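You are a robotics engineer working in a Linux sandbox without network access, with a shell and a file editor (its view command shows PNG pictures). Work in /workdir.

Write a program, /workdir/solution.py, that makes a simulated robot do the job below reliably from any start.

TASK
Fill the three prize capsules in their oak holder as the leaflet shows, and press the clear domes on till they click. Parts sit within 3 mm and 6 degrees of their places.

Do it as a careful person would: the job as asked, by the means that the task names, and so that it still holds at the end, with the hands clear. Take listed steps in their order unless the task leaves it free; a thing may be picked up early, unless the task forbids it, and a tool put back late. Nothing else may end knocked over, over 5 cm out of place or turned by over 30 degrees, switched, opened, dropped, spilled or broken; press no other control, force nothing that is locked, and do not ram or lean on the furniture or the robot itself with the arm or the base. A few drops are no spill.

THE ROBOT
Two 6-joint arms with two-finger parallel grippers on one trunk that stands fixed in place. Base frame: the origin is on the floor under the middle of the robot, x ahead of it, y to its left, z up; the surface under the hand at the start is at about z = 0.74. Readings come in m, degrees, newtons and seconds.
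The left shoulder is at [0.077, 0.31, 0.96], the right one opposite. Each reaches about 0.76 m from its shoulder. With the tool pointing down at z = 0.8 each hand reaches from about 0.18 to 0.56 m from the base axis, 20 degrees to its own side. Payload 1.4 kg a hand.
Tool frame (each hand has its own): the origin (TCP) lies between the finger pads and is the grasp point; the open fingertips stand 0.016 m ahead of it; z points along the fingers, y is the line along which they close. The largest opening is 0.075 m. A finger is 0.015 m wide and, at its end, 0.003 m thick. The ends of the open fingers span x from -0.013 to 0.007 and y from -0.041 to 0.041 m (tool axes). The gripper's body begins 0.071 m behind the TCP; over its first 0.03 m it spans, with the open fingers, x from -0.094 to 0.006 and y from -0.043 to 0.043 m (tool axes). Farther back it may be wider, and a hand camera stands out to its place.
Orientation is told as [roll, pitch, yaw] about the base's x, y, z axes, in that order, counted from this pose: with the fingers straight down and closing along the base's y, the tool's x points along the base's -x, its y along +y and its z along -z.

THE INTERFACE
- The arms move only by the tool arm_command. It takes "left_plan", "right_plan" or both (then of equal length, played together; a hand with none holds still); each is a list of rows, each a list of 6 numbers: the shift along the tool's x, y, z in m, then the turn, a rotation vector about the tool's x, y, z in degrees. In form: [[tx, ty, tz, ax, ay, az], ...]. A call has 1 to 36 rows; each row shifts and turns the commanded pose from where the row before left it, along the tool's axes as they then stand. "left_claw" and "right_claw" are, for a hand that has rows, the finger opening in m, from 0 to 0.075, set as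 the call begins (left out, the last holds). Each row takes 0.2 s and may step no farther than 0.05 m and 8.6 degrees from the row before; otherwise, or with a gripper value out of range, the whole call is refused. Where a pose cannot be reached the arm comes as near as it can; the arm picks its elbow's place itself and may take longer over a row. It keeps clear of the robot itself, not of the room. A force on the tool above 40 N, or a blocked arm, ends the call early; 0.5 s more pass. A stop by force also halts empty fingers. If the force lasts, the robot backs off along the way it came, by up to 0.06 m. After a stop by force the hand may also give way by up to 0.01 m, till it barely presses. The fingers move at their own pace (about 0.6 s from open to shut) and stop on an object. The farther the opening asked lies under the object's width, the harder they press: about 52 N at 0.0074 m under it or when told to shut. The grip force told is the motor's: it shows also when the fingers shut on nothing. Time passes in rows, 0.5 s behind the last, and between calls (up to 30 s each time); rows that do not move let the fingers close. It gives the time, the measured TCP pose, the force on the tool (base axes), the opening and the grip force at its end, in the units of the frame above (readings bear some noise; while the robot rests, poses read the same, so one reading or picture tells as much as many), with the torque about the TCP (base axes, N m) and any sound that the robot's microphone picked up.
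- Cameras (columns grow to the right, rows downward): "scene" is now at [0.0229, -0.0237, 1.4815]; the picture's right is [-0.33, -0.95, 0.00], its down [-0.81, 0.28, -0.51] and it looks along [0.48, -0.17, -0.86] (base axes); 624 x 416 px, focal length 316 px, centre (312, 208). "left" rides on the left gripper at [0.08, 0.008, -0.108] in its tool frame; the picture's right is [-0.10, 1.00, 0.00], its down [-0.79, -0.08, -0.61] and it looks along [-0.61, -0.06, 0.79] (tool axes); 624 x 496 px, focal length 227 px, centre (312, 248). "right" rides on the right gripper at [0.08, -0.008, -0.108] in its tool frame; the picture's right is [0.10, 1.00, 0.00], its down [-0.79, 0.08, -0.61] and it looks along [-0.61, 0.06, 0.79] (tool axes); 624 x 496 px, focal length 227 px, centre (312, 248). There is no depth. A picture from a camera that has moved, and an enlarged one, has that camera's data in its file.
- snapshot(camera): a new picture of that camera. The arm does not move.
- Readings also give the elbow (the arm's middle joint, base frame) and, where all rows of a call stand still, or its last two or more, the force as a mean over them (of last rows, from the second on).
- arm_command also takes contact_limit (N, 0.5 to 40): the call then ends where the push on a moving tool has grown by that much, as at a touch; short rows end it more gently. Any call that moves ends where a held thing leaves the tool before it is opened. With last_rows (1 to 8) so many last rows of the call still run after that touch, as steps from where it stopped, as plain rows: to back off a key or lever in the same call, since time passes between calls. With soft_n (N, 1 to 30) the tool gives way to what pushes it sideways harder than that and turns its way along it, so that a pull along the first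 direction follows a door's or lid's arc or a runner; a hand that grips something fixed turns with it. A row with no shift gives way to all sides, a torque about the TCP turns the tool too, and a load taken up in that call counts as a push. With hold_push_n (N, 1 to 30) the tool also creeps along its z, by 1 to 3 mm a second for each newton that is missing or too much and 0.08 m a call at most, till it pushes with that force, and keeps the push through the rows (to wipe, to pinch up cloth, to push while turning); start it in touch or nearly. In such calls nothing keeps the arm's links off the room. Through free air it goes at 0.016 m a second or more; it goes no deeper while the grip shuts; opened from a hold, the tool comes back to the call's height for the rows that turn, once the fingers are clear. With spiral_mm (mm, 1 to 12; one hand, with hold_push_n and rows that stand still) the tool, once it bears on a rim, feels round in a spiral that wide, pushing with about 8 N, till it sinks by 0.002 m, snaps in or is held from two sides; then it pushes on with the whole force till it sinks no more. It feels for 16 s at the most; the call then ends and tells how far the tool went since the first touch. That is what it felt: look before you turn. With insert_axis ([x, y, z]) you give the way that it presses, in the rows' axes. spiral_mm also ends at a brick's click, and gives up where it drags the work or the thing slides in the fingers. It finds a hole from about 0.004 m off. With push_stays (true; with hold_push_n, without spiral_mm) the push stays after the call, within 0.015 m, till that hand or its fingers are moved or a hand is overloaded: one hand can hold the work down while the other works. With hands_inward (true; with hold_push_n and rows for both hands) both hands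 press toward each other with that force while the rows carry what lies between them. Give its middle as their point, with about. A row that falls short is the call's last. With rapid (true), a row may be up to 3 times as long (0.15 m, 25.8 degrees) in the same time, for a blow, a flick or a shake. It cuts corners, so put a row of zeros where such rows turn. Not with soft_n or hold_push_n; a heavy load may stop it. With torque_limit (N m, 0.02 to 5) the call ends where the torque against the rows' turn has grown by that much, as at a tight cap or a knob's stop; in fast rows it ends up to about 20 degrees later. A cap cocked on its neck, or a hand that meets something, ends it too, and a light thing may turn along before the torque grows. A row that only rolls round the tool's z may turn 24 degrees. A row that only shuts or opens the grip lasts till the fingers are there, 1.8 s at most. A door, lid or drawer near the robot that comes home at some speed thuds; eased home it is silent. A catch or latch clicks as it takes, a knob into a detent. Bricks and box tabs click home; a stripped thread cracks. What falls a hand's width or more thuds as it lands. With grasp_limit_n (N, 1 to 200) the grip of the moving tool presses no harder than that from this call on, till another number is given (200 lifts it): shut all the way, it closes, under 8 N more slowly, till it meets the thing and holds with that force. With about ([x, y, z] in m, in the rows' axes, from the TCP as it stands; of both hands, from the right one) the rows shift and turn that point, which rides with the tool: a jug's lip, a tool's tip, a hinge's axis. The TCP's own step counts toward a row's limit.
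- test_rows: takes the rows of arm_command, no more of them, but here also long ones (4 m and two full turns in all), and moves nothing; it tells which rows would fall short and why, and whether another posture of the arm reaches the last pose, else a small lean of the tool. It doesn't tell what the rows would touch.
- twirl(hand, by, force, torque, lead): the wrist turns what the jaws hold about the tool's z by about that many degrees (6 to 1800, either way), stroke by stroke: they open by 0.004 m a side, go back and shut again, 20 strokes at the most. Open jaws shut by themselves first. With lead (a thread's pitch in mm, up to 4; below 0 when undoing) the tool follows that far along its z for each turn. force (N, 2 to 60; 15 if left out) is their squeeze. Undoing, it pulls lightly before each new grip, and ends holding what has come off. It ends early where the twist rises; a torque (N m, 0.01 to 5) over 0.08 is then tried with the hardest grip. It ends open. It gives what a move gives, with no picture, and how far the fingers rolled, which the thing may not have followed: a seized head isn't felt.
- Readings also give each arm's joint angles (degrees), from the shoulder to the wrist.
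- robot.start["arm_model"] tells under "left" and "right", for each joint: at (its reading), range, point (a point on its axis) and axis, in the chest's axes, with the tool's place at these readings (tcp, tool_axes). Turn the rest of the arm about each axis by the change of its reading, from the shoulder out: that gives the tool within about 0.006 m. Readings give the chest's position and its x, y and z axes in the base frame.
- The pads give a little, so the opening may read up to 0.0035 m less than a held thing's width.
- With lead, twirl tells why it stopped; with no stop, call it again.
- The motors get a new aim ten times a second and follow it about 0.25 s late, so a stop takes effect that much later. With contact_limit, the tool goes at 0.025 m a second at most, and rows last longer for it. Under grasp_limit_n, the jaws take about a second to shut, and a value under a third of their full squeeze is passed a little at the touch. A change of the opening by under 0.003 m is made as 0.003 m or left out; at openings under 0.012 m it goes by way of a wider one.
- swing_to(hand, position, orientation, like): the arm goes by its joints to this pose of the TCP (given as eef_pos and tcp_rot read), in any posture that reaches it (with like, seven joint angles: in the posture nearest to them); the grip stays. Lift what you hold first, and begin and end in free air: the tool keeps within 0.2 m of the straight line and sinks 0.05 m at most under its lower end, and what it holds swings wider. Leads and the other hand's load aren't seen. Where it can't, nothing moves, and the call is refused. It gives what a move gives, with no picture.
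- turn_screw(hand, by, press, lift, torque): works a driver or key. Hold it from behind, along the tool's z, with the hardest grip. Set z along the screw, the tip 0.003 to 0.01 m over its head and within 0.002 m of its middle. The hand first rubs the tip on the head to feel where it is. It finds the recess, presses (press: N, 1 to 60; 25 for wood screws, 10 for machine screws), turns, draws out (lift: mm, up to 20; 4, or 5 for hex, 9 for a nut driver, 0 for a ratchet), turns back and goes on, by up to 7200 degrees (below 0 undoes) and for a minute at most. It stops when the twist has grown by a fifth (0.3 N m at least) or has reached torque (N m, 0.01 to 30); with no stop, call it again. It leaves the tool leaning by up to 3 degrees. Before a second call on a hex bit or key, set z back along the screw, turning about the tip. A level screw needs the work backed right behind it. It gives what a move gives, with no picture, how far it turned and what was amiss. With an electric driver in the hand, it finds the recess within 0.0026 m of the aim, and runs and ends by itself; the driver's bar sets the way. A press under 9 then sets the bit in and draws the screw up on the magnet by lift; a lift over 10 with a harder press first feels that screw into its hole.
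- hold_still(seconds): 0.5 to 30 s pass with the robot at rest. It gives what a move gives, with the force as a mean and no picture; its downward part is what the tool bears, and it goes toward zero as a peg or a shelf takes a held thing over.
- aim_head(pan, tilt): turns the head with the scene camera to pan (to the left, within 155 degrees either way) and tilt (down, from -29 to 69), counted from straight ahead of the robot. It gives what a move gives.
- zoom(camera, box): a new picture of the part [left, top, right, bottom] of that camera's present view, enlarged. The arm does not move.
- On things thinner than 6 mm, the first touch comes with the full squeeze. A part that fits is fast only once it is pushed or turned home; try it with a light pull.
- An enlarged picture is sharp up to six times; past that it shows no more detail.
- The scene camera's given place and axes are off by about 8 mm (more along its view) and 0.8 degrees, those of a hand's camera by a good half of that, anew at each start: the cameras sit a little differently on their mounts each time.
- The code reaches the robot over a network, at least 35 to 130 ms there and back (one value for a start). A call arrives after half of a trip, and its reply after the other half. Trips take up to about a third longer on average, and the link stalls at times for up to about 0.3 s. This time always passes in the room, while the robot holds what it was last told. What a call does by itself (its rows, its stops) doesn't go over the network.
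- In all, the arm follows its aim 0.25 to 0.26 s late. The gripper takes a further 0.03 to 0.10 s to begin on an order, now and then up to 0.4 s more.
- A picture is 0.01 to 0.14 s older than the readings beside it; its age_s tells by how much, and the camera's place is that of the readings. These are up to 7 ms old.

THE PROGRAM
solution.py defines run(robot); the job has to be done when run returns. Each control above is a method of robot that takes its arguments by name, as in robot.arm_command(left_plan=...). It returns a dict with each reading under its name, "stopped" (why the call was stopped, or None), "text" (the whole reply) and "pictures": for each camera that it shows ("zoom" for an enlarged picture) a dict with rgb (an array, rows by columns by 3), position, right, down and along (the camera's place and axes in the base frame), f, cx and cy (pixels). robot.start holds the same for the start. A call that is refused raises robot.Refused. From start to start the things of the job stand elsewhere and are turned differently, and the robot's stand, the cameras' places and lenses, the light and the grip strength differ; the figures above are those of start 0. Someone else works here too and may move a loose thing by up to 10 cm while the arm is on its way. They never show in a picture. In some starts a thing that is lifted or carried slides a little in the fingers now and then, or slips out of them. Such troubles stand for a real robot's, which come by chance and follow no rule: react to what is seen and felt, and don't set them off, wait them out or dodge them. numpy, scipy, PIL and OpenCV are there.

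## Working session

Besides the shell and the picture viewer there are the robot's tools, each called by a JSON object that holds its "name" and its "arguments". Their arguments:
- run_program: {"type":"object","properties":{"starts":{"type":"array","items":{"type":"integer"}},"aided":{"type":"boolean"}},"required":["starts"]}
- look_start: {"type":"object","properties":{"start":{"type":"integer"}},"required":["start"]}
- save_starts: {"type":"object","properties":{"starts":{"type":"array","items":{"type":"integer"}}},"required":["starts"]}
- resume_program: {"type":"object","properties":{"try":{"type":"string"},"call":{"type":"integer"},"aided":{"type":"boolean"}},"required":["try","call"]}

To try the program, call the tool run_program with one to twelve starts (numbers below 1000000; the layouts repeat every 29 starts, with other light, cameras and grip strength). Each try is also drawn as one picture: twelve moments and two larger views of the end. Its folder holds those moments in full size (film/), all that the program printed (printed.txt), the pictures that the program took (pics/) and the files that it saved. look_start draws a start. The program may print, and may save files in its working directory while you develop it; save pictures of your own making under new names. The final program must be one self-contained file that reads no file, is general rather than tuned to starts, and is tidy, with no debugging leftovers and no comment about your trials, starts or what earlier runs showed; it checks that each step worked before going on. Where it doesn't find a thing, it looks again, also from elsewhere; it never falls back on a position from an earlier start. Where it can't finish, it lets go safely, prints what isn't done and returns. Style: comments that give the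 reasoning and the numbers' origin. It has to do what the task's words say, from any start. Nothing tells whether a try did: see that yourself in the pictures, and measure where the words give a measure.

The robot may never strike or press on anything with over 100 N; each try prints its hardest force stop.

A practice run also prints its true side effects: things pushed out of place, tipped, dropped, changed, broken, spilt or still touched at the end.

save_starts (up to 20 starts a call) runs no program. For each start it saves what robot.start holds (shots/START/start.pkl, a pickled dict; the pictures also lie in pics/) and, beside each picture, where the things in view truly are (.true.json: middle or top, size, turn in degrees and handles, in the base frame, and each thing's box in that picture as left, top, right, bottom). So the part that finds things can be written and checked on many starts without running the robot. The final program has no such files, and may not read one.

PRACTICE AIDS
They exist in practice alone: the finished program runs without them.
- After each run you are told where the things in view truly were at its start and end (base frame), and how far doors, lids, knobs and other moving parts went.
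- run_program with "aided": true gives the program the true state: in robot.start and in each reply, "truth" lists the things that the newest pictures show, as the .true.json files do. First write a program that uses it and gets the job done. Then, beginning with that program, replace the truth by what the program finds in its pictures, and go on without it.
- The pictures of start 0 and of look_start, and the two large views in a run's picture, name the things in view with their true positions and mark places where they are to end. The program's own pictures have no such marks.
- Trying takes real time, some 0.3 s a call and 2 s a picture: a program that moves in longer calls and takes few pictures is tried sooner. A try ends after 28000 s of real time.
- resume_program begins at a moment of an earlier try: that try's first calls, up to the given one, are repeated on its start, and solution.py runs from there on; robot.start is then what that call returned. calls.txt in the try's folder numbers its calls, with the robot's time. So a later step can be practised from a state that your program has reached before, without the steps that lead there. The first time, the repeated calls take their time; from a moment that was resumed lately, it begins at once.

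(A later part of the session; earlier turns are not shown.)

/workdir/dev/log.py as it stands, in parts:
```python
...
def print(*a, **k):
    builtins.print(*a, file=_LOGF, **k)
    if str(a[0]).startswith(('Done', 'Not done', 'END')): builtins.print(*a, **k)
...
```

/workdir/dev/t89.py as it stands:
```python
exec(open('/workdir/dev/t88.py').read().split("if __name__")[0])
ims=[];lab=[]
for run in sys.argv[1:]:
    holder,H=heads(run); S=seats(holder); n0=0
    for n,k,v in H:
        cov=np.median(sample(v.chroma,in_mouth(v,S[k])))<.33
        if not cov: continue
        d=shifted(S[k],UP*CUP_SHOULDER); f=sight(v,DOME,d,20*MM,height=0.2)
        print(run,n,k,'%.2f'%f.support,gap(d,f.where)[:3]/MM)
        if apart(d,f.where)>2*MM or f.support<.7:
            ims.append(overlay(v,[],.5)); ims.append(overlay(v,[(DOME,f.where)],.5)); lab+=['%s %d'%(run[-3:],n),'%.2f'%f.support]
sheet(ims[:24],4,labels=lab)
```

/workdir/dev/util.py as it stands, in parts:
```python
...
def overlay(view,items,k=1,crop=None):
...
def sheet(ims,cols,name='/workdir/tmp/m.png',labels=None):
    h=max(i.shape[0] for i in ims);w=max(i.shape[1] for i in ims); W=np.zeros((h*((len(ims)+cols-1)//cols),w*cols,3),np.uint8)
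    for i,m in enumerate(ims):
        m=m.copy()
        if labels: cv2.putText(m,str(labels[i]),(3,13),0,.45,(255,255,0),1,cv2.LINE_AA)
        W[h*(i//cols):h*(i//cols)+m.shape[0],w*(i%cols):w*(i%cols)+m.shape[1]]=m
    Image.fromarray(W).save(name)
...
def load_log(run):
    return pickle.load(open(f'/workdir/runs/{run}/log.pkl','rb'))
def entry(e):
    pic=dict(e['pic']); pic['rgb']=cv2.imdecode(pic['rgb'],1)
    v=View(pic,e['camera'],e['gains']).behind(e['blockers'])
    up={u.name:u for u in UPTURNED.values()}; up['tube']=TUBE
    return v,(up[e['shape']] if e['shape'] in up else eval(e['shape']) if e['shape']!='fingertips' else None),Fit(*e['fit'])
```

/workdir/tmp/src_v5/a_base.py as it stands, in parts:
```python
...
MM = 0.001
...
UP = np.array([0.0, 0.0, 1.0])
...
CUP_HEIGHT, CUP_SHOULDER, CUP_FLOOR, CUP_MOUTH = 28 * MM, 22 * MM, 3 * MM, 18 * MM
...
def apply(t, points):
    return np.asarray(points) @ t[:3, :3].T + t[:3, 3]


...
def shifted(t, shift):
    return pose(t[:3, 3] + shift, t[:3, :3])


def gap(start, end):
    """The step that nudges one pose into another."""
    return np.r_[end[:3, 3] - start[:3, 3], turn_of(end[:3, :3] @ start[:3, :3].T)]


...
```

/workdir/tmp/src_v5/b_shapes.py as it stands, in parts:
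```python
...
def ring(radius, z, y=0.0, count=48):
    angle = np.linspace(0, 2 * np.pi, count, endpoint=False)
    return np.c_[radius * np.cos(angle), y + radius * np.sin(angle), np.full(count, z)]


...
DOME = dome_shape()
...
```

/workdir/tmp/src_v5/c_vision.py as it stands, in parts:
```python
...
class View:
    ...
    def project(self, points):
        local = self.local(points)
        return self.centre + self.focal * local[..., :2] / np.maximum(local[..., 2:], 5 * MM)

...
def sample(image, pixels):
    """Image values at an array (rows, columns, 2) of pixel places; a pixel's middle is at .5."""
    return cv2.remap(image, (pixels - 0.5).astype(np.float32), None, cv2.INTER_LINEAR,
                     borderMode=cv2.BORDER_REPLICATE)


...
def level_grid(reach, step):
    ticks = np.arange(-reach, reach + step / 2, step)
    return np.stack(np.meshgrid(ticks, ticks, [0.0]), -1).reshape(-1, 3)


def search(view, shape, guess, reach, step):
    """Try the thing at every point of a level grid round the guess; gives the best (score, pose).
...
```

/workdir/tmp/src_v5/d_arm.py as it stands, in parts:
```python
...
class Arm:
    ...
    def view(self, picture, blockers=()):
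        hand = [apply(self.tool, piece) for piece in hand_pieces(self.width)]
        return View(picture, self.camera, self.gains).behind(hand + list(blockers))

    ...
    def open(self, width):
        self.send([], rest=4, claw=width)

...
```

View /workdir/tmp/m.png

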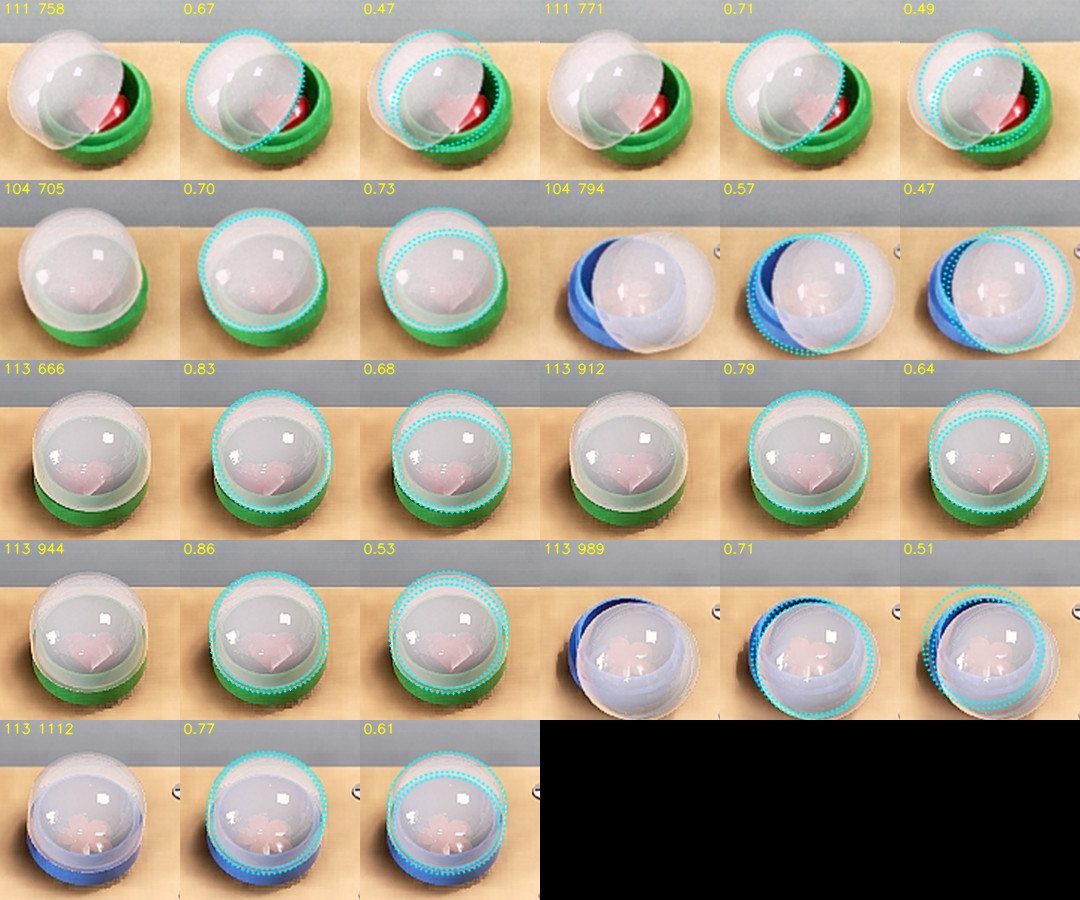

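```bash
cd /workdir && cat dev/log.py | head -90; grep -n "charm_off\|charm_in" runs/066_start111/log.txt | tail -8
```

```text
# ======================= DEV LOGGING (not in the final program)
import pickle, time, inspect
U = np.array([MM] * 3 + [DEG] * 3)
np.set_printoptions(linewidth=200, suppress=True, precision=1)
LOG = []; STATE = {}
import builtins
_LOGF = open('log.txt', 'w', buffering=1)
def print(*a, **k):
    builtins.print(*a, file=_LOGF, **k)
    if str(a[0]).startswith(('Done', 'Not done', 'END')): builtins.print(*a, **k)
_view_init = View.__init__
def _vi(self, picture, camera, gains=(1, 1, 1)):
    _view_init(self, picture, camera, gains); self.picture, self.gains = picture, gains
View.__init__ = _vi
def _name(shape):
    for k, v in CUPS.items():
        if shape is v: return "CUPS['%s']" % k
        if shape is v.seated: return "CUPS['%s'].seated" % k
    for k, v in CHARMS.items():
        if shape is v: return "CHARMS['%s']" % k
    return {id(DOME): 'DOME', id(DOME.lifted): 'DOME.lifted', id(HOLDER): 'HOLDER'}.get(id(shape), shape.name)
_hunt = hunt
def hunt(view, shape, guesses, sigma, reach, step, keep=4):
    f = _hunt(view, shape, guesses, sigma, reach, step, keep)
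    who = '/'.join(fr.function for fr in inspect.stack(0)[1:4][::-1]); mid = guesses[len(guesses) // 2]
    print('   [%d] %s %s sup %.2f vis %.2f off' % (len(LOG), who, shape.name, f.support, f.visible), gap(mid, f.where) / U, 'at', f.where[:3, 3] / MM, 'yaw %.1f' % (yaw_of(f.where) / DEG))
    pic = dict(view.picture); pic['rgb'] = cv2.imencode('.png', np.uint8(pic['rgb']))[1]
    LOG.append(dict(who=who, shape=_name(shape), pic=pic, camera=view.camera, gains=view.gains, blockers=view.blockers, guesses=guesses, sigma=sigma, reach=reach, step=step, keep=keep, fit=tuple(f), truth=STATE.get('truth'), call=STATE['calls']))
    return f
_loop_signs = loop_signs
def loop_signs(*a):
    s = _loop_signs(*a); print('   loop', np.round(s * 100)); return s
class Spy:
    def __init__(self, robot): self.r = robot; self.Refused = robot.Refused; self.start = robot.start; STATE['calls'] = 0
    def __getattr__(self, name):
        def call(**k):
            r = getattr(self.r, name)(**k); STATE['calls'] += 1; STATE['t'] = r.get('t', STATE.get('t'))
            if r.get('truth'): STATE['truth'] = r['truth']
            extra = [l for l in r.get('text', '').split('\n') if l.startswith(('heard', 'stopped'))]
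            if r.get('stopped') or extra: print('   !! call', STATE['calls'], name, r.get('stopped'), extra)
            return r
        return call
def _trace(owner, name, show=lambda *a, **k: '', after=lambda r, *a, **k: ''):
    f = getattr(owner, name) if owner else globals()[name]
    def g(*a, **k):
        text = show(*a, **k)
        if text: print('%s %s  (call %d, t %.0f, cpu %.0f)' % (name, text, STATE['calls'], STATE.get('t') or 0, time.process_time()))
        n = STATE['calls']; r = f(*a, **k); STATE['n'] = STATE['calls'] - n
        text = after(r, *a, **k)
        if text: print('  ', name, '->', text)
        return r
    setattr(owner, name, g) if owner else globals().__setitem__(name, g)
def _plan(p): return '%s cost %.1f lean %.0f goal %s yaw %.0f' % (p.arm.side, p.cost, np.degrees(np.arccos(-p.hold[2, 2])), p.goal[:2, 3] / MM, yaw_of(p.goal) / DEG)
def _truth(shape, where):
    T = [t for t in STATE.get('truth') or [] if shape.name.split()[-1] in t['name']]
    if not T: return ''
    t = min(T, key=lambda t: np.linalg.norm(np.array(t['centre'][:2]) - where[:2, 3])); return 'TRUTH %s yaw %.0f tilt %s' % (t['centre'], t['yaw'] + 90, t['tilt'])
_trace(Job, 'achieve', lambda j, s, a: '== ' + s.__name__ + ' ' + ' '.join(getattr(x, 'name', '') for x in a))
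_trace(Job, 'carry', lambda j, t, p, put: '%s at %s %s %s' % (t.shape.name, t.where[:3, 3] / MM, put.__name__, _plan(p)))
_trace(Job, 'turn_cup', lambda j, s, a: '%.1f' % (a / DEG))
_trace(Job, 'survey', after=lambda r, j, *a: ' '.join('%s(%d,%d)' % (t.shape.name.split()[0], *(t.where[:2, 3] / MM)) for t in j.room.things[len(j.fitted):]))
_charm_in = charm_in
def charm_in(view, c, cup, yaws):
    r = _charm_in(view, c, cup, yaws); s = cup.where; pic = dict(view.picture); pic['rgb'] = cv2.imencode('.png', np.uint8(pic['rgb']))[1]
    print('   [%d] charm_in %s: rel cup %s yaw %.1f ' % (len(LOG), 'head' if view.camera[2, 3] > 1.2 else 'hand', gap(s, r)[:2] / MM, wrap(yaw_of(r) - yaw_of(s)) / DEG) + _truth(c, s) + ' cup ' + _truth(CUPS['pink'], s)[6:29])
    LOG.append(dict(who='x/charm_in', shape=_name(c), pic=pic, camera=view.camera, gains=view.gains, blockers=[], cup=s, fit=(r, 0, 0, 0), truth=STATE.get('truth'), call=STATE['calls']))
    return r
_trace(Job, 'slide', lambda j, c, way, mark: '%s %s' % (way[:2] / MM, mark.shape.name))
_trace(Job, 'filled', after=lambda r, j, c, s: str(r))
_trace(Job, 'still_home', after=lambda r, j, c, s: str(r))
_trace(Job, 'covered', after=lambda r, j, s: '%s ' % r + _truth(DOME, s))
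_trace(Job, 'line_up', after=lambda r, j, sh, p, *a: 'goal moved %s' % (gap(p.goal, r[1])[:3] / MM))
_trace(Job, 'in_place', after=lambda r, j, c, s: '%s ' % r + _truth(c, s) + ' cup ' + _truth(CUPS['pink'], s))
_trace(Job, 'close_up', after=lambda r, j, t: r.shape in CHARMS.values() and 'yaw %.1f ' % (yaw_of(r.where) / DEG) + _truth(*r))
_trace(Arm, 'settle', after=lambda r, a, t, *x: '%s n %d miss %s F %s' % (r, STATE['n'], gap(a.tool, t) / U, a.reply[a.side + '_force']))
_trace(Arm, 'close', after=lambda r, a, f: 'width %.1f' % (a.width / MM))
_trace(Arm, 'press', after=lambda r, a, *x: 'n %d clicked %d' % (STATE['n'], a.clicked))
_survey = Job.survey
def survey(j, *a):
    _survey(j, *a)
    if len(STATE.setdefault('rooms', [])) < 1 or STATE.get('keep'): STATE['rooms'].append(0); pickle.dump((j.room.holder, j.room.distances, [(_name(s), w) for s, w in j.room.things]), open('room.pkl', 'wb'))
Job.survey = survey
_run = run
def run(robot):
    try: _run(Spy(robot))
    finally:
        print('END calls', STATE['calls'], 't', STATE.get('t'), 'cpu %.0f' % time.process_time()); pickle.dump(LOG, open('log.pkl', 'wb'))

443:   [206] charm_in hand: rel cup [-1.5 -1.5] yaw -2.0 TRUTH [0.459, 0.119, 0.76] yaw -2 tilt 0 cup [0.46, 0.119, 0.765] ya
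453:   [211] charm_in hand: rel cup [-1.5 -1.5] yaw -2.0 TRUTH [0.459, 0.119, 0.76] yaw -2 tilt 0 cup [0.46, 0.119, 0.765] ya
463:   [216] charm_in hand: rel cup [-1.5 -1.4] yaw -2.0 TRUTH [0.459, 0.119, 0.76] yaw -2 tilt 0 cup [0.46, 0.119, 0.765] ya
473:   [221] charm_in hand: rel cup [-1.3 -1.4] yaw -2.0 TRUTH [0.459, 0.119, 0.76] yaw -2 tilt 0 cup [0.46, 0.119, 0.765] ya
483:   [226] charm_in hand: rel cup [-1.5 -1.4] yaw -2.0 TRUTH [0.459, 0.119, 0.76] yaw -2 tilt 0 cup [0.46, 0.119, 0.765] ya
493:   [231] charm_in hand: rel cup [-1.3 -1.4] yaw -2.0 TRUTH [0.459, 0.119, 0.76] yaw -2 tilt 0 cup [0.46, 0.119, 0.765] ya
503:   [236] charm_in hand: rel cup [-1.5 -1.4] yaw -2.0 TRUTH [0.459, 0.119, 0.76] yaw -2 tilt 0 cup [0.46, 0.119, 0.765] ya
513:   [241] charm_in hand: rel cup [-1.5 -1.5] yaw -2.0 TRUTH [0.459, 0.119, 0.76] yaw -2 tilt 0 cup [0.46, 0.119, 0.765] ya
```

```bash
cd /workdir && export OMP_NUM_THREADS=1 OPENBLAS_NUM_THREADS=1 && cat > dev/t91.py <<'E'
exec(open('/workdir/dev/util.py').read())
def in_mouth(view, seat):
    return view.project(apply(seat, np.vstack([ring(radius * MM, CUP_HEIGHT) for radius in (5, 9, 12, 15)])))[None]
def milky(view, goal):
    shifts = level_grid(20 * MM, 0.5 * MM)[:, None]
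    white = view.tone.min(2)
    inner, outer = (sample(white, view.project(apply(goal, ring(radius * MM, 11.8 * MM)) + shifts)) for radius in (20.5, 23.5))
    s=(inner - outer).mean(1)
    return shifted(goal, shifts[s.argmax(), 0]), s.max()
ims=[];lab=[]
for run in sys.argv[1:]:
    L=load_log(run); last=None
    for i,e in enumerate(L):
        if e['who']=='x/charm_in' and e['camera'][2,3]<1.2:
            v,sh,f=entry(e); s=e['cup']
            if np.median(sample(v.chroma,in_mouth(v,s)))>.4: continue
            d=shifted(s,UP*CUP_SHOULDER); w,sc=milky(v,d)
            T=[t for t in e['truth'] or [] if 'dome' in t['name']]; t=min(T,key=lambda t:np.linalg.norm(np.array(t['centre'][:2])-d[:2,3])) if T else None
            key=(tuple(t['centre']),t['tilt']) if t else i
            if key==last: continue
            last=key
            print(run,i,'%.2f'%sc,gap(d,w)[:2]/MM,t and (t['centre'],t['tilt']))
            ims.append(overlay(v,[(DOME,w)],.4)); lab.append('%s %d'%(run[-3:],i))
sheet(ims[:24],5,labels=lab)
E
python3 dev/t91.py 066_start111 066_start104 066_start113
```

```text
066_start111 139 1.72 [2.  0.5] ([0.466, 0.195, 0.79], 8)
066_start111 158 2.33 [-3.   1.5] ([0.459, 0.195, 0.788], 0)
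066_start111 162 2.36 [-3.  1.] ([0.459, 0.195, 0.787], 0)
066_start111 176 4.01 [1. 9.] ([0.463, 0.133, 0.784], 38)
066_start104 113 2.86 [0.5 0.5] ([0.51, 0.095, 0.788], 0)
066_start104 148 2.83 [-1.5 -2. ] ([0.51, 0.094, 0.788], 0)
066_start104 152 2.95 [ 0.  -0.5] ([0.51, 0.095, 0.787], 0)
066_start104 166 3.53 [-1.5  4. ] ([0.509, 0.024, 0.79], 7)
066_start104 170 3.07 [ 0.5 -0.5] ([0.511, 0.02, 0.787], 0)
066_start104 184 6.80 [-6.5 -8. ] ([0.5, -0.067, 0.784], 38)
066_start104 203 6.21 [-0.5  0. ] ([0.509, -0.055, 0.788], 0)
066_start104 207 5.00 [-1.   0.5] ([0.51, -0.055, 0.787], 0)
066_start113 113 0.90 [-1.   1.5] ([0.586, -0.073, 0.754], 0)
066_start113 140 2.65 [ 1.  -0.5] ([0.51, 0.094, 0.788], 0)
066_start113 144 2.35 [ 1.5 -0.5] ([0.511, 0.095, 0.787], 0)
066_start113 158 3.08 [ 0. -1.] ([0.51, 0.019, 0.788], 0)
066_start113 210 3.09 [0.  0.5] ([0.51, 0.02, 0.788], 0)
066_start113 214 2.39 [-0.5  0. ] ([0.511, 0.02, 0.787], 0)
066_start113 228 6.87 [-11.5  -2.5] ([0.494, -0.06, 0.784], 37)
066_start113 250 7.32 [0. 1.] ([0.51, -0.054, 0.788], 0)
066_start113 254 6.91 [0.5 1. ] ([0.51, -0.054, 0.787], 0)
```

View /workdir/tmp/m.png

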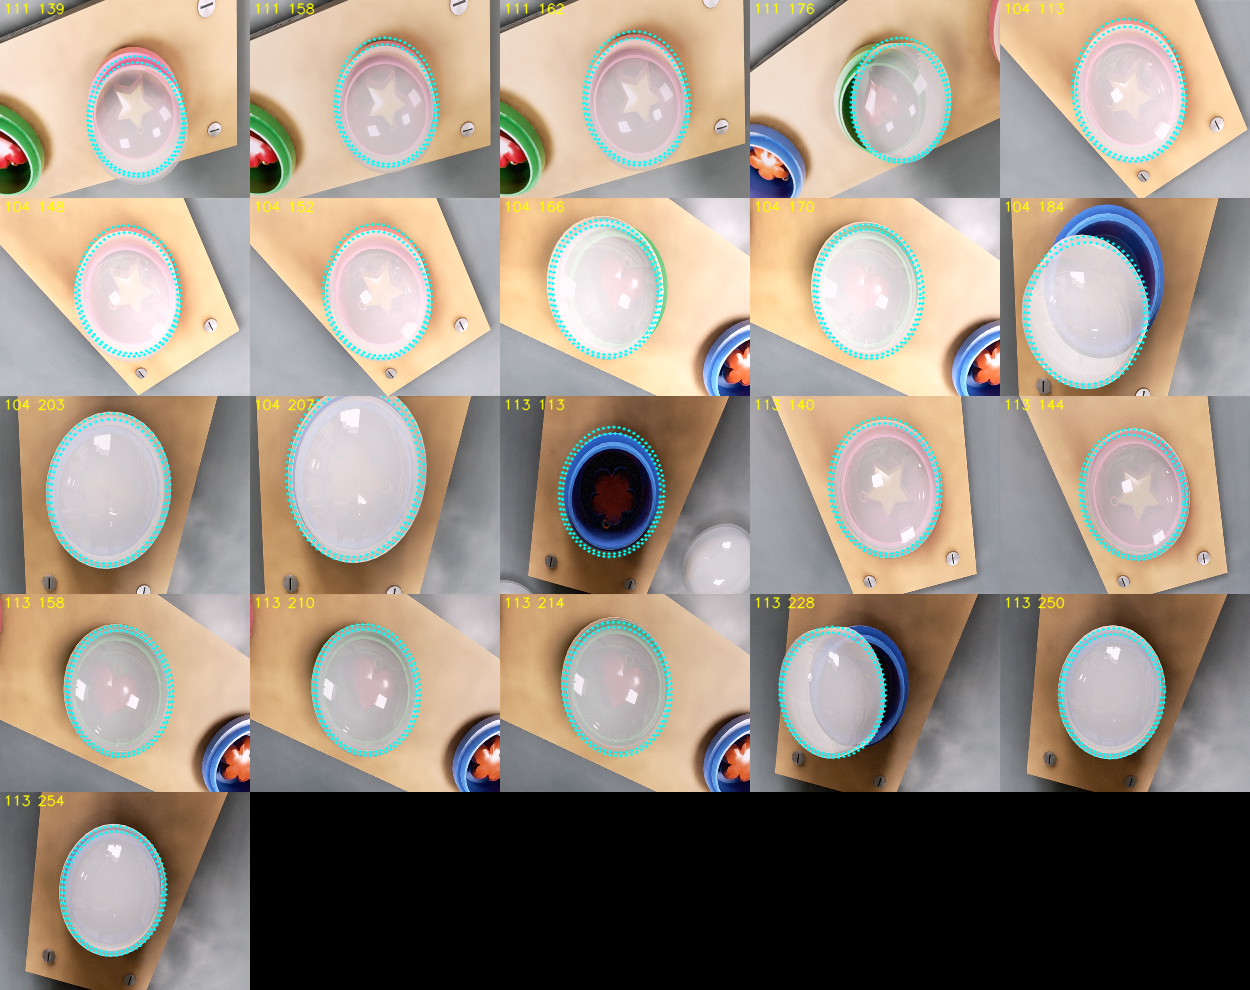

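```bash
cd /workdir && grep -hE "\[(203|207|184)\] charm_in" runs/066_start104/log.txt; grep -hE "\[(228|250|254)\] charm_in" runs/066_start113/log.txt; cat src/f_plan.py
```

```text
   [184] charm_in hand: rel cup [-0.3  0.4] yaw 73.0 TRUTH [0.51, -0.054, 0.76] yaw 0 tilt 0 cup [0.509, -0.055, 0.765] 
   [203] charm_in hand: rel cup [-0.4 -0. ] yaw 0.0 TRUTH [0.51, -0.055, 0.76] yaw 0 tilt 0 cup [0.509, -0.056, 0.765] 
   [207] charm_in hand: rel cup [0.3 0.3] yaw -1.0 TRUTH [0.51, -0.054, 0.76] yaw -1 tilt 0 cup [0.51, -0.055, 0.765] y
   [228] charm_in hand: rel cup [-0.5 -1. ] yaw 0.0 TRUTH [0.509, -0.054, 0.76] yaw 0 tilt 0 cup [0.509, -0.055, 0.765] 
   [250] charm_in hand: rel cup [-0.6  0.8] yaw 1.0 TRUTH [0.509, -0.054, 0.76] yaw 0 tilt 0 cup [0.51, -0.054, 0.765] y
   [254] charm_in hand: rel cup [-0.3  0.8] yaw 1.0 TRUTH [0.51, -0.054, 0.76] yaw 1 tilt 0 cup [0.51, -0.054, 0.765] y
# ---------------------------------------------------------------- grasps

# tip: height of the fingertips over the part's foot; touch: of the middle of the gripped wall.
# A cup is gripped by its band, with the tips 4 mm above the holder when it is in its hole.
# The forces hold these parts of a few grams firmly and squash them by about a millimetre.
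Grip = namedtuple("Grip", "tip touch spare force")
GRIPS = {DOME: Grip(3 * MM, 8 * MM, 14 * MM, 25),
         **{cup: Grip(13 * MM, 18 * MM, 14 * MM, 25) for cup in CUPS.values()},
         **{charm: Grip(3 * MM, 7 * MM, 14 * MM, 14) for charm in CHARMS.values()},
         UPTURNED[DOME]: Grip(16 * MM, 22 * MM, 14 * MM, 25),
         **{UPTURNED[cup]: Grip(5 * MM, 10 * MM, 14 * MM, 25) for cup in CUPS.values()}}
LEANS = np.arange(8, 49, 4) * DEG  # a lean lengthens the reach; past 50 degrees the camera nears the table
TIP = np.array([6, 0, 16.5]) * MM  # the corner of the shut fingers that is lowest when they lean
HOVER = 35 * MM  # this far above its grasp, the hand clears the part and sees it well


def grasp(shape, lean):
    """The tool's pose in the axes of a part that it grips at heading 0.

    The fingers are wedges of 42 degrees; the part's axis goes through the wedge's middle.
    """
    axes, grip = hand_axes(0, lean), GRIPS[shape]
    near, far = np.array([[6, 0, 16.5], [-5, 0, 16.5]]) * MM @ axes.T  # the tip's two corners
    z = grip.tip - min(near[2], far[2])
    front = far[0] + (grip.touch - z - far[2]) * np.tan(42 * DEG - lean)
    back = near[0] - (grip.touch - z - near[2]) * np.tan(lean)
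    return pose([-(front + back) / 2, 0, z], axes)


def width_across(shape, headings):
    """How wide the part is between fingers at these headings (in its own axes)."""
    return np.ptp(shape.points[:, :2] @ np.array([-np.sin(headings), np.cos(headings)]), axis=0)


def hold_at(shape, heading, lean):
    """The tool's pose in the axes of a part that it grips at this heading, midway between its sides."""
    facing = upright([0, 0, 0], heading)
    across = shape.points @ facing[:3, 1]
    return facing @ shifted(grasp(shape, lean), [0, (across.min() + across.max()) / 2, 0])


def hand_points(opening):
    """Points all over the hand, in tool axes, and how much room each needs besides."""
    fingers = [(1 - share) * piece[:4] + share * piece[4:] for side in (1, -1)
               for piece in finger(side, opening)[:3] for share in (0, 0.5)]
    fingers = np.vstack(fingers + [(cut[:2] + cut[2:]) / 2 for cut in fingers])
    body = np.array([[x, y, z] for x in (-94, -45, 6) for y in (-45, 0, 45) for z in (-65, -100)]) * MM
    stalk, camera = np.array([[[30, 0, -119], [60, 0, -119]], [[89, 9, -119], [89, -9, -119]]]) * MM
    parts = (fingers, body, stalk, camera)
    return np.vstack(parts), np.repeat([0, 6 * MM, 10 * MM, 18 * MM], [len(part) for part in parts])


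def hand_clearance(room, tools, opening, load=np.zeros((0, 3))):
    """For each pose, how near the hand and its load (points in tool axes) come to anything."""
    points, needs = hand_points(opening)
    points = np.vstack([points, load]) @ tools[:, :3, :3].transpose(0, 2, 1) + tools[:, None, :3, 3]
    return (room.clearance(points) - np.r_[needs, np.zeros(len(load))]).min(1)


def awkwardness(arm, room, tools, opening):
    """A cost for each of these poses of the hand, which also has to get there from 6 cm above.

    A cost of 1 is what 12 degrees to a joint's stop, or 3 mm to the next thing, is worth.
    """
    ease = arm.ease(np.vstack([tools, tools + pose(UP * 0.06) - np.eye(4)])).reshape(2, -1).min(0)
    clearance = hand_clearance(room, tools, opening) / MM
    cost = (12 * DEG / ease) ** 2 + 9 / np.maximum(clearance, 0.7) ** 2 + 10 * np.maximum(0.7 - clearance, 0)
    # The arm is calibrated round a lean of 20 degrees and a straight wrist.
    lean, twist = np.arccos(-tools[:, 2, 2].clip(-1, 1)), wrap(heading_of(tools) - arm.chain.azimuth(tools))
    cost += ((lean - 20 * DEG) / (16 * DEG)) ** 2 + (twist / (80 * DEG)) ** 2
    for blocked in arm.blocked:  # what was in the way may not show, so the next try comes from another side
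        shift, swing = tools[:, :3, 3] - blocked[:3, 3], tools[:, :3, :3] - blocked[:3, :3]
        cost += 2 * np.exp(-(shift ** 2).sum(1) / (30 * MM) ** 2 - (swing ** 2).sum((1, 2)) / 2 / (25 * DEG) ** 2)
    return np.where(ease > 2 * DEG, cost, np.inf)


def holding_costs(arm, room, shape, where, headings, opening):
    """The cost of each lean (rows) and heading (columns) of the hand with the part at this place."""
    tools = np.array([where @ hold_at(shape, heading - yaw_of(where), lean) for lean in LEANS for heading in headings])
    return awkwardness(arm, room.without(where), tools, opening).reshape(len(LEANS), len(headings))


def easiest_pose(arms, room, point, offset, leans, opening):
    """The arm and tool pose that most easily bring the offset (in tool axes) onto the point."""
    axes = [hand_axes(heading * DEG, lean * DEG) for heading in range(-180, 180, 10) for lean in leans]
    tools = np.array([pose(point - rotation @ offset, rotation) for rotation in axes])
    costs = np.array([awkwardness(arm, room, tools, opening) + arm.parked for arm in arms])
    if costs.min() > 40:
        raise Trouble("no hand gets there")
    side, best = np.unravel_index(costs.argmin(), costs.shape)
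    return arms[side], tools[best]


# One way to take a part and put it down: hold is the tool's pose in the part's axes, goal the
# part's pose where it is put.
Plan = namedtuple("Plan", "cost arm hold opening goal")


def plan_with(arm, room, thing, goal):
    """The least awkward way for this arm to take the thing to the goal; the lean stays the same."""
    shape, where = thing
    fan = np.arange(-110, 111, 10) * DEG
    taking, putting = arm.chain.azimuth(where) + fan, arm.chain.azimuth(goal) + fan
    extra = 0
    if shape in CHARMS.values():
        # Flat pads turn a charm till it lies with its narrow way between them.
        ways = np.arange(0, 360, 2) * DEG
        widths = width_across(shape, ways)
        steady = ways[(widths <= np.roll(widths, 1)) & (widths < np.roll(widths, -1))]
        taking = yaw_of(where) + steady
        # What is left of the turn has to be made up by turning the cup.
        extra = np.abs(wrap(putting - steady[:, None] - yaw_of(goal))) / (40 * DEG)
        extra = extra + (width_across(shape, steady)[:, None] - widths.min()) / (3 * MM)
    widths = width_across(shape, taking - yaw_of(where))
    opening = widths.max() + GRIPS[shape].spare
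    costs = (holding_costs(arm, room, shape, where, taking, opening)[:, :, None] + extra
             + holding_costs(arm, room, shape, goal, putting, opening - 4 * MM)[:, None, :])
    lean, take, put = np.unravel_index(costs.argmin(), costs.shape)
    heading = taking[take] - yaw_of(where)
    return Plan(costs.min(), arm, hold_at(shape, heading, LEANS[lean]),
                widths[take] + GRIPS[shape].spare, upright(goal[:3, 3], putting[put] - heading))


def best_plan(arms, room, thing, goal):
    return min((plan_with(arm, room, thing, goal) for arm in arms), key=lambda plan: plan.cost)


def turning_plan(arms, room, thing, angle):
    """The least awkward way to turn a cup where it stands, and by how much of the angle."""
    angle = np.clip(angle, -75 * DEG, 75 * DEG)
    opening, plans = 2 * thing.shape.radius + GRIPS[thing.shape].spare - 4 * MM, []
    for arm in arms:
        fan = arm.chain.azimuth(thing.where) + np.arange(-80, 81, 10) * DEG - angle / 2
        costs = np.max([holding_costs(arm, room, *thing, fan + angle * share, opening) for share in (0, 0.5, 1)], 0)
        lean, first = np.unravel_index(costs.argmin(), costs.shape)
        hold = hold_at(thing.shape, fan[first] - yaw_of(thing.where), LEANS[lean])
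        plans.append(Plan(costs.min(), arm, hold, opening, thing.where))
    plan = min(plans, key=lambda plan: plan.cost)
    return (plan, angle) if plan.cost < 6 or abs(angle) < 20 * DEG else turning_plan(arms, room, thing, 0.6 * angle)


def meeting_poses(giver, given, taker, shape):
    """The part's pose in the air at which the taker gets it most easily, and the taker's hold.

    given is the giver's hold. The hands come from opposite ends, with their fingers crosswise.
    """
    lying = turn([np.sign(taker.chain.points[0, 1]) * -90 * DEG, 0, 0])  # with its top toward the taker
    # A draw is the part's shift and turn, and the taker's lean; that one's sign tells its side.
    span, best = np.array([0.08, 0.12, 0.05, 60 * DEG, np.pi, 60 * DEG, 24 * DEG]), np.zeros((1, 7))
    random = np.random.default_rng(0)
    for share in (1, 0.3, 0.15, 0.07):  # ever nearer to the best so far
        draws = np.clip(random.choice(best, 1000) + random.uniform(-span, span, (1000, 7)) * share, -span, span)
        places = np.array([pose(draw[:3] + [0.38, 0, TABLE + 0.25],
                                turn(draw[3:6] * [1, 0, 1]) @ lying @ turn(UP * draw[4])) for draw in draws])
        holds = np.array([hold_at(shape, heading_of(given) + np.sign(lean) * 90 * DEG, 16 * DEG + abs(lean))
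                          for lean in draws[:, 6]])
        ease = np.min([giver.ease(places @ given), taker.ease(places @ holds),
                       taker.ease(places @ pose(UP * 2 * HOVER) @ holds)], 0)
        best = draws[np.argsort(-ease)[:20]]
    return places[ease.argmax()], holds[ease.argmax()]


def free_spot(arms, room):
    """A place on the table with room all round, which these arms reach well."""
    spots = np.array([[x, y, TABLE] for x in np.arange(0.3, 0.46, 0.01) for y in np.arange(-0.4, 0.41, 0.01)])
    bases = np.array([arm.chain.points[0, :2] for arm in arms])
    stretch = np.abs(np.linalg.norm(spots[:, None, :2] - bases, axis=2) - 0.42).max(1)
    return upright(spots[(np.minimum(room.clearance(spots), 0.07) - 0.3 * stretch).argmax()], yaw_of(room.holder))


def travel(arm, room, tool, opening, load=np.zeros((0, 3))):
    """Up and back as far as need be, across, and on to the pose.

    On the move the arm is up to a centimetre off its path; twice that is kept clear.
    """
    here, options = arm.tool, []
    for radius, height in product((1, 0.55, 0.45), np.arange(min(here[2, 3], tool[2, 3]), TABLE + 0.25, 0.01)):
        corners = np.array([here, arm.tucked(here, height, radius), arm.tucked(tool, height, radius), tool])
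        joints, reached = arm.joints_for(corners)
        legs = [arm.tools_at(np.linspace(*leg), arm.errors) for leg in zip(joints, joints[1:], (5, 25, 5))]
        way = np.vstack(legs)
        needed = np.minimum(np.min([[apart(end, step) for step in way] for end in (here, tool)], 0) / 3, 20 * MM)
        lacking = np.r_[needed - hand_clearance(room, way, opening, load), height - 15 * MM - legs[1][:, 2, 3]]
        options.append((np.maximum(lacking, 0).sum() + (not reached.all()), corners))
        if options[-1][0] == 0:
            break
    _, leaving, arriving, _ = min(options, key=lambda option: option[0])[1]
    if np.abs(leaving - here).max() > 2 * MM:
        arm.line(leaving)
    arm.sweep(arriving, **({"pace": 25 * MM} if len(load) else {"claw": opening}))
    if np.abs(arriving - tool).max() > 2 * MM:
        arm.line(tool)
```

```bash
cd /workdir && cat src/e_table.py
```

```text
# ---------------------------------------------------------------- the table

Thing = namedtuple("Thing", "shape where")


def over_holder(holder, where, margin=0):
    return np.linalg.norm(np.maximum(np.abs((inverse(holder) @ where)[:2, 3]) - HOLDER_HALF, 0)) <= margin


def seats(holder):
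    """The poses of the three cups in their holes, from left to right."""
    return [holder @ pose([0, k * HOLE_PITCH, SEAT]) for k in (1, 0, -1)]


def resting(view, pixel, shape, holder):
    """Where a thing may stand whose middle shows at this pixel: in a hole, else on or off the holder."""
    foot = {level: upright(view.on_level(pixel, TABLE + level + shape.height / 2) - UP * shape.height / 2)
            for level in (0, SEAT, HOLDER_HEIGHT)}
    if shape in CUPS.values() and any(apart(seat, foot[SEAT]) < 12 * MM for seat in seats(holder)):
        return foot[SEAT]
    return foot[HOLDER_HEIGHT if over_holder(holder, foot[HOLDER_HEIGHT]) else 0]


def showing(shape, where):
    """The model that fits a thing at that height: a cup in a hole doesn't show its foot."""
    in_hole = abs(where[2, 3] - TABLE - SEAT) < HOLE_DEPTH / 2
    return shape.seated if in_hole and shape in CUPS.values() else shape


def coloured_finds(view, shape, holder):
    """The places where a patch of this thing's colour and size has its outline too: (score, pose)."""
    mask = cv2.morphologyEx(np.uint8(view.likeness(shape) > 0.5), cv2.MORPH_CLOSE, np.ones((3, 3)))
    masks, yaws, finds = [mask], (0,), []
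    if shape in CHARMS.values():  # oak is nearly orange or yellow, so a patch may run on over the holder
        masks.append(mask * np.uint8(cv2.erode(view.uncovered(placed(HOLDER, holder)), np.ones((3, 3)))))
        yaws = np.arange(0, 360 / shape.folds, 18)
    patches = [np.c_[stats[1:, cv2.CC_STAT_AREA], middles[1:] + 0.5]
               for _, _, stats, middles in map(cv2.connectedComponentsWithStats, masks)]
    for area, *middle in np.unique(np.vstack(patches), axis=0):
        place = resting(view, middle, shape, holder)
        radius = shape.radius * view.scale(place[:3, 3])
        if radius > 3 and 0.12 < area / (np.pi * radius ** 2) < 2 and np.linalg.norm(place[:2, 3]) < 0.9:
            seen = view if place[2, 3] < TABLE + MM else view.behind([])
            finds.append(max((search(seen, showing(shape, place), guess, 8 * MM, 1 * MM)
                              for guess in variants(place, yaws=yaws)), key=lambda find: find[0]))
    return finds


def round_finds(view):
    """The places on the table where grey edges run like a dome's: (score, pose)."""
    block = 30 * MM  # within so much, the outline's perspective hardly changes
    blocks = np.array([[x, y, TABLE] for x in np.arange(0.18, 0.8, 2 * block) for y in np.arange(-0.6, 0.61, 2 * block)])
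    finds = [search(view, DOME, upright(middle), block, 2 * MM) for middle in blocks[view.shows(view.project(blocks), -20)]]
    finds = [search(view, DOME, where, 3 * MM, 1 * MM) for score, where in finds if score > 0.3]
    kept = []
    for score, where in sorted(finds, key=lambda find: -find[0]):
        grey = np.median(sample(view.chroma, view.project(apply(where, DOME.pieces[1]))[None])) < 0.2
        if grey and all(apart(where, other) > 1.5 * DOME.radius for _, other in kept):
            kept.append((score, where))
    return kept


def bare_table(view):
    """Mask of the table top: the largest smooth grey area, with the shadows that lie on it."""
    grey = cv2.GaussianBlur(view.tone.mean(2), (0, 0), 0.7)
    plain = view.chroma < 0.2
    smooth = plain & (np.hypot(*np.gradient(grey)) < 0.22)
    _, labels, stats, _ = cv2.connectedComponentsWithStats(np.uint8(smooth), connectivity=4)
    table = labels == 1 + stats[1:, cv2.CC_STAT_AREA].argmax()
    usual = cv2.blur(grey * table, (61, 61)) / (cv2.blur(np.float32(table), (61, 61)) + 1e-3)
    shadows = plain & (grey < usual)
    return cv2.morphologyEx(np.uint8(table | shadows), cv2.MORPH_CLOSE, np.ones((7, 7)))


def things_in(view, holder, known, doubted):
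    """The known things and those that show besides: cups, charms, domes on the table, the tube.

    doubted are things that a closer look has shown not to be there.
    """
    ground = np.float32(np.maximum(bare_table(view), 1 - view.uncovered(placed(HOLDER, holder))))
    things = list(known)

    def credit(shape, score, where):
        """The leaflets show the same things; the real ones have the table all round them."""
        surround = view.project(apply(where, ring(shape.radius + 12 * MM, shape.height / 2)))
        share = sample(ground, surround[None]).mean()
        taken = things + [thing for thing in doubted if thing.shape is shape]
        free = all(apart(where, other) > max(shape.radius, taker.radius) for taker, other in taken)
        sunk = where[2, 3] < TABLE + MM and over_holder(holder, where, shape.radius / 2)
        hole = shape in CHARMS.values() and any(apart(where, seat) < HOLE_RADIUS for seat in seats(holder))
        return score * min(1, share / 0.8) * (free and not sunk and not hole)

    hidden = view.behind(view.blockers + placed(HOLDER, holder))
    for shape in (*CUPS.values(), *CHARMS.values()):
        if all(thing.shape is not shape for thing in things):
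            finds = [(credit(shape, *find), find[1]) for find in coloured_finds(hidden, shape, holder)]
            score, where = max(finds, key=lambda find: find[0], default=(0, None))
            if score > 0.3:
                things.append(Thing(shape, where))
    hidden = view.behind(hidden.blockers + [piece for thing in things for piece in placed(*thing)])
    for score, where in round_finds(hidden):
        # A dome is lightest in its middle. The tube's collar, 76 mm up, is dark there; so is its shadow.
        middle, rim, beside = (np.median(sample(view.tone, view.project(apply(where, ring(radius * MM, 13 * MM)))[None]))
                               for radius in (4, 17, 34))
        foot = view.on_level(view.project(where[:3, 3] + UP * 12 * MM), TABLE + 76 * MM) - UP * 76 * MM
        tube_score, tube = search(hidden, TUBE, upright(foot), 8 * MM, 1 * MM)
        if tube_score > 0.55 and rim > middle and not over_holder(holder, tube, 3 * TUBE.radius):
            things.append(Thing(TUBE, tube))
        elif credit(DOME, score, where) > 0.5 and middle > 0.95 * beside:
            things.append(Thing(DOME, where))
    return things


class Room:
    """What stands on the table: the holder, the known things and a height map of all the rest."""

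    CELL, CORNER, CELLS = 4 * MM, np.array([0.0, -0.8]), (225, 400)
    LEVELS = np.array([3, 8, 15, 25, 40, 60, 80, 110, 150, 200]) * MM

    def __init__(self, view, holder, things):
        self.holder, self.things = holder, things
        known = placed(HOLDER, holder) + [piece for thing in things for piece in placed(*thing)]
        clutter = (1 - bare_table(view)) * cv2.erode(view.uncovered(known), np.ones((7, 7)))
        clutter = cv2.morphologyEx(clutter, cv2.MORPH_OPEN, np.ones((5, 5)))
        # One picture gives no heights, but nothing floats: a column can only be filled as far up
        # as it is all clutter in the picture.
        cells = self.CORNER + self.CELL * np.stack(np.indices(self.CELLS), -1)
        filled, self.distances = np.ones(self.CELLS, bool), []
        for level in self.LEVELS[:-1]:
            pixels = view.project(np.dstack([cells, np.full(self.CELLS, TABLE + level)]))
            filled &= (sample(clutter, pixels) > 0.5) & (view.shows(pixels) | bool(self.distances))
            self.distances.append(np.minimum(cv2.distanceTransform(np.uint8(~filled), cv2.DIST_L2, 5), 1e3) * self.CELL)

    def having(self, things):
        room = copy.copy(self)
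        room.things = things
        return room

    def without(self, where):
        """The room less what stands right at that place."""
        return self.having([thing for thing in self.things if apart(thing.where, where) > 10 * MM])

    def pieces(self):
        return placed(HOLDER, self.holder) + [piece for thing in self.things for piece in placed(*thing)]

    def clearance(self, points):
        """How far each point is from the nearest thing (below 0: inside one)."""
        def distance(beside, above):
            return np.hypot(np.maximum(beside, 0), np.maximum(above, 0)) + np.minimum(np.maximum(beside, above), 0)

        height = points[..., 2] - TABLE
        beyond = np.abs(apply(inverse(self.holder), points)[..., :2]) - HOLDER_HALF
        nearest = distance(distance(beyond[..., 0], beyond[..., 1]), height - HOLDER_HEIGHT)
        # test_rows tells that the robot keeps its hands some 14 mm off this box round its own base.
        nearest = np.minimum(nearest, distance(points[..., 0] - 0.17, points[..., 2] - 0.84) - 14 * MM)
        for shape, where in self.things:
            beside = np.linalg.norm(points[..., :2] - where[:2, 3], axis=-1) - shape.radius
            nearest = np.minimum(nearest, distance(beside, points[..., 2] - where[2, 3] - shape.height))
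        cell = np.clip(np.int32((points[..., :2] - self.CORNER) / self.CELL + 0.5), 0, np.array(self.CELLS) - 1)
        for beside, top in zip(self.distances, self.LEVELS[1:]):
            nearest = np.minimum(nearest, distance(beside[cell[..., 0], cell[..., 1]], height - top))
        return nearest


class Head:
    """The head camera. The holder, level on the table, fixes its pose and so the world's frame."""

    def __init__(self, robot):
        self.robot, self.holder = robot, None

    def aim(self, pan, tilt):
        """Turn the head and find the holder from there; gives whether it was found."""
        self.robot.aim_head(pan=pan, tilt=tilt)
        self.robot.hold_still(seconds=0.5)
        wide = self.robot.snapshot(camera="scene")["pictures"]["scene"]
        self.camera, self.lens = given_camera(wide), (wide["f"], np.array([wide["cx"], wide["cy"]]))
        view = View(wide, self.camera)
        guesses = [guess for y in (-0.15, 0.15)
                   for guess in variants(upright([0.46, y, TABLE]), yaws=range(-40, 41, 4))]
        rough = max((search(view, HOLDER, guess, 0.15, 5 * MM) for guess in guesses), key=lambda f: f[0])[1]
        picture = self.picture(around(HOLDER, rough, 50 * MM))
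        self.gains = white_balance(picture)
        found = hunt(View(picture, self.camera), HOLDER, variants(rough, (-16, -8, 0, 8, 16), (-2, 0, 2)),
                     spread(20, 12, 0.8, 3), 12 * MM, 2 * MM)
        if found.support < 0.6:
            return False
        if self.holder is None:
            self.holder = upright([*found.where[:2, 3], TABLE], yaw_of(found.where))
        self.camera = self.holder @ inverse(found.where) @ self.camera
        return True

    def picture(self, points):
        return enlarged(self.robot, "scene", self.camera, *self.lens, points)

    def look(self, points):
        return View(self.picture(points), self.camera, self.gains)

    def panorama(self, near, far):
        """The table from x = near to far, put together from two enlarged pictures."""
        ends = apply(inverse(self.camera), [[near, 0, TABLE], [far, 0, TABLE]])
        top, bottom = np.sort(ends[:, 1] / ends[:, 2])  # as tangents, like the width
        width = 1.49 * (bottom - top)  # a picture is half again as wide as it is high
        halves = [[[start, top, 1], [start + width, bottom, 1]] for start in (0.01 - width, -0.01)]
        pictures = [self.picture(apply(self.camera, corners)) for corners in halves]
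        return View(stitched(pictures), self.camera, white_balance(pictures[0]))


def stitched(pictures):
    """Pictures of one camera, from left to right, as one; each is exposed like its neighbour."""
    first = pictures[0]
    focal, (rows, columns) = first["f"], first["rgb"].shape[:2]
    whole = np.zeros((rows, int(first["cx"] - pictures[-1]["cx"] * focal / pictures[-1]["f"]) + columns - 1, 3), np.float32)
    for picture in pictures:
        scale = focal / picture["f"]
        shift = np.array([first["cx"], first["cy"]]) - scale * np.array([picture["cx"], picture["cy"]]) + (scale - 1) / 2
        tile = cv2.warpAffine(np.float32(picture["rgb"]), np.c_[scale * np.eye(2), shift], whole.shape[1::-1],
                              flags=cv2.INTER_CUBIC, borderMode=cv2.BORDER_REPLICATE)
        left = max(int(shift[0]) + 2, 0) * (picture is not first)
        if left:
            tile *= np.median(whole[:, left:left + 4], (0, 1)) / np.median(tile[:, left:left + 4], (0, 1))
        whole[:, left:] = tile[:, left:]
    return dict(first, rgb=np.maximum(whole, 0))
```

```bash
cd /workdir && export OMP_NUM_THREADS=1 OPENBLAS_NUM_THREADS=1 && timeout 550 python3 dev/t89.py $(ls runs | grep -E "^05[5-8]_") 2>&1 | python3 -c "
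import sys,re,numpy as np
d=[]
for l in sys.stdin:
    m=re.search(r'\[(.*)\]',l)
    if m:
        v=np.array(m.group(1).split(),float); d.append(np.hypot(v[0],v[1]))
        if d[-1]>1.8: print(l.strip())
print(len(d),np.percentile(d,[50,90,99,100]))"
```

```text
055_start1 719 1 0.27 [-8.29  0.9   0.3 ]
056_start1 720 1 0.27 [-7.3  -1.06  0.  ]
62 [0.91816574 1.53756002 7.75179732 8.33871093]
```

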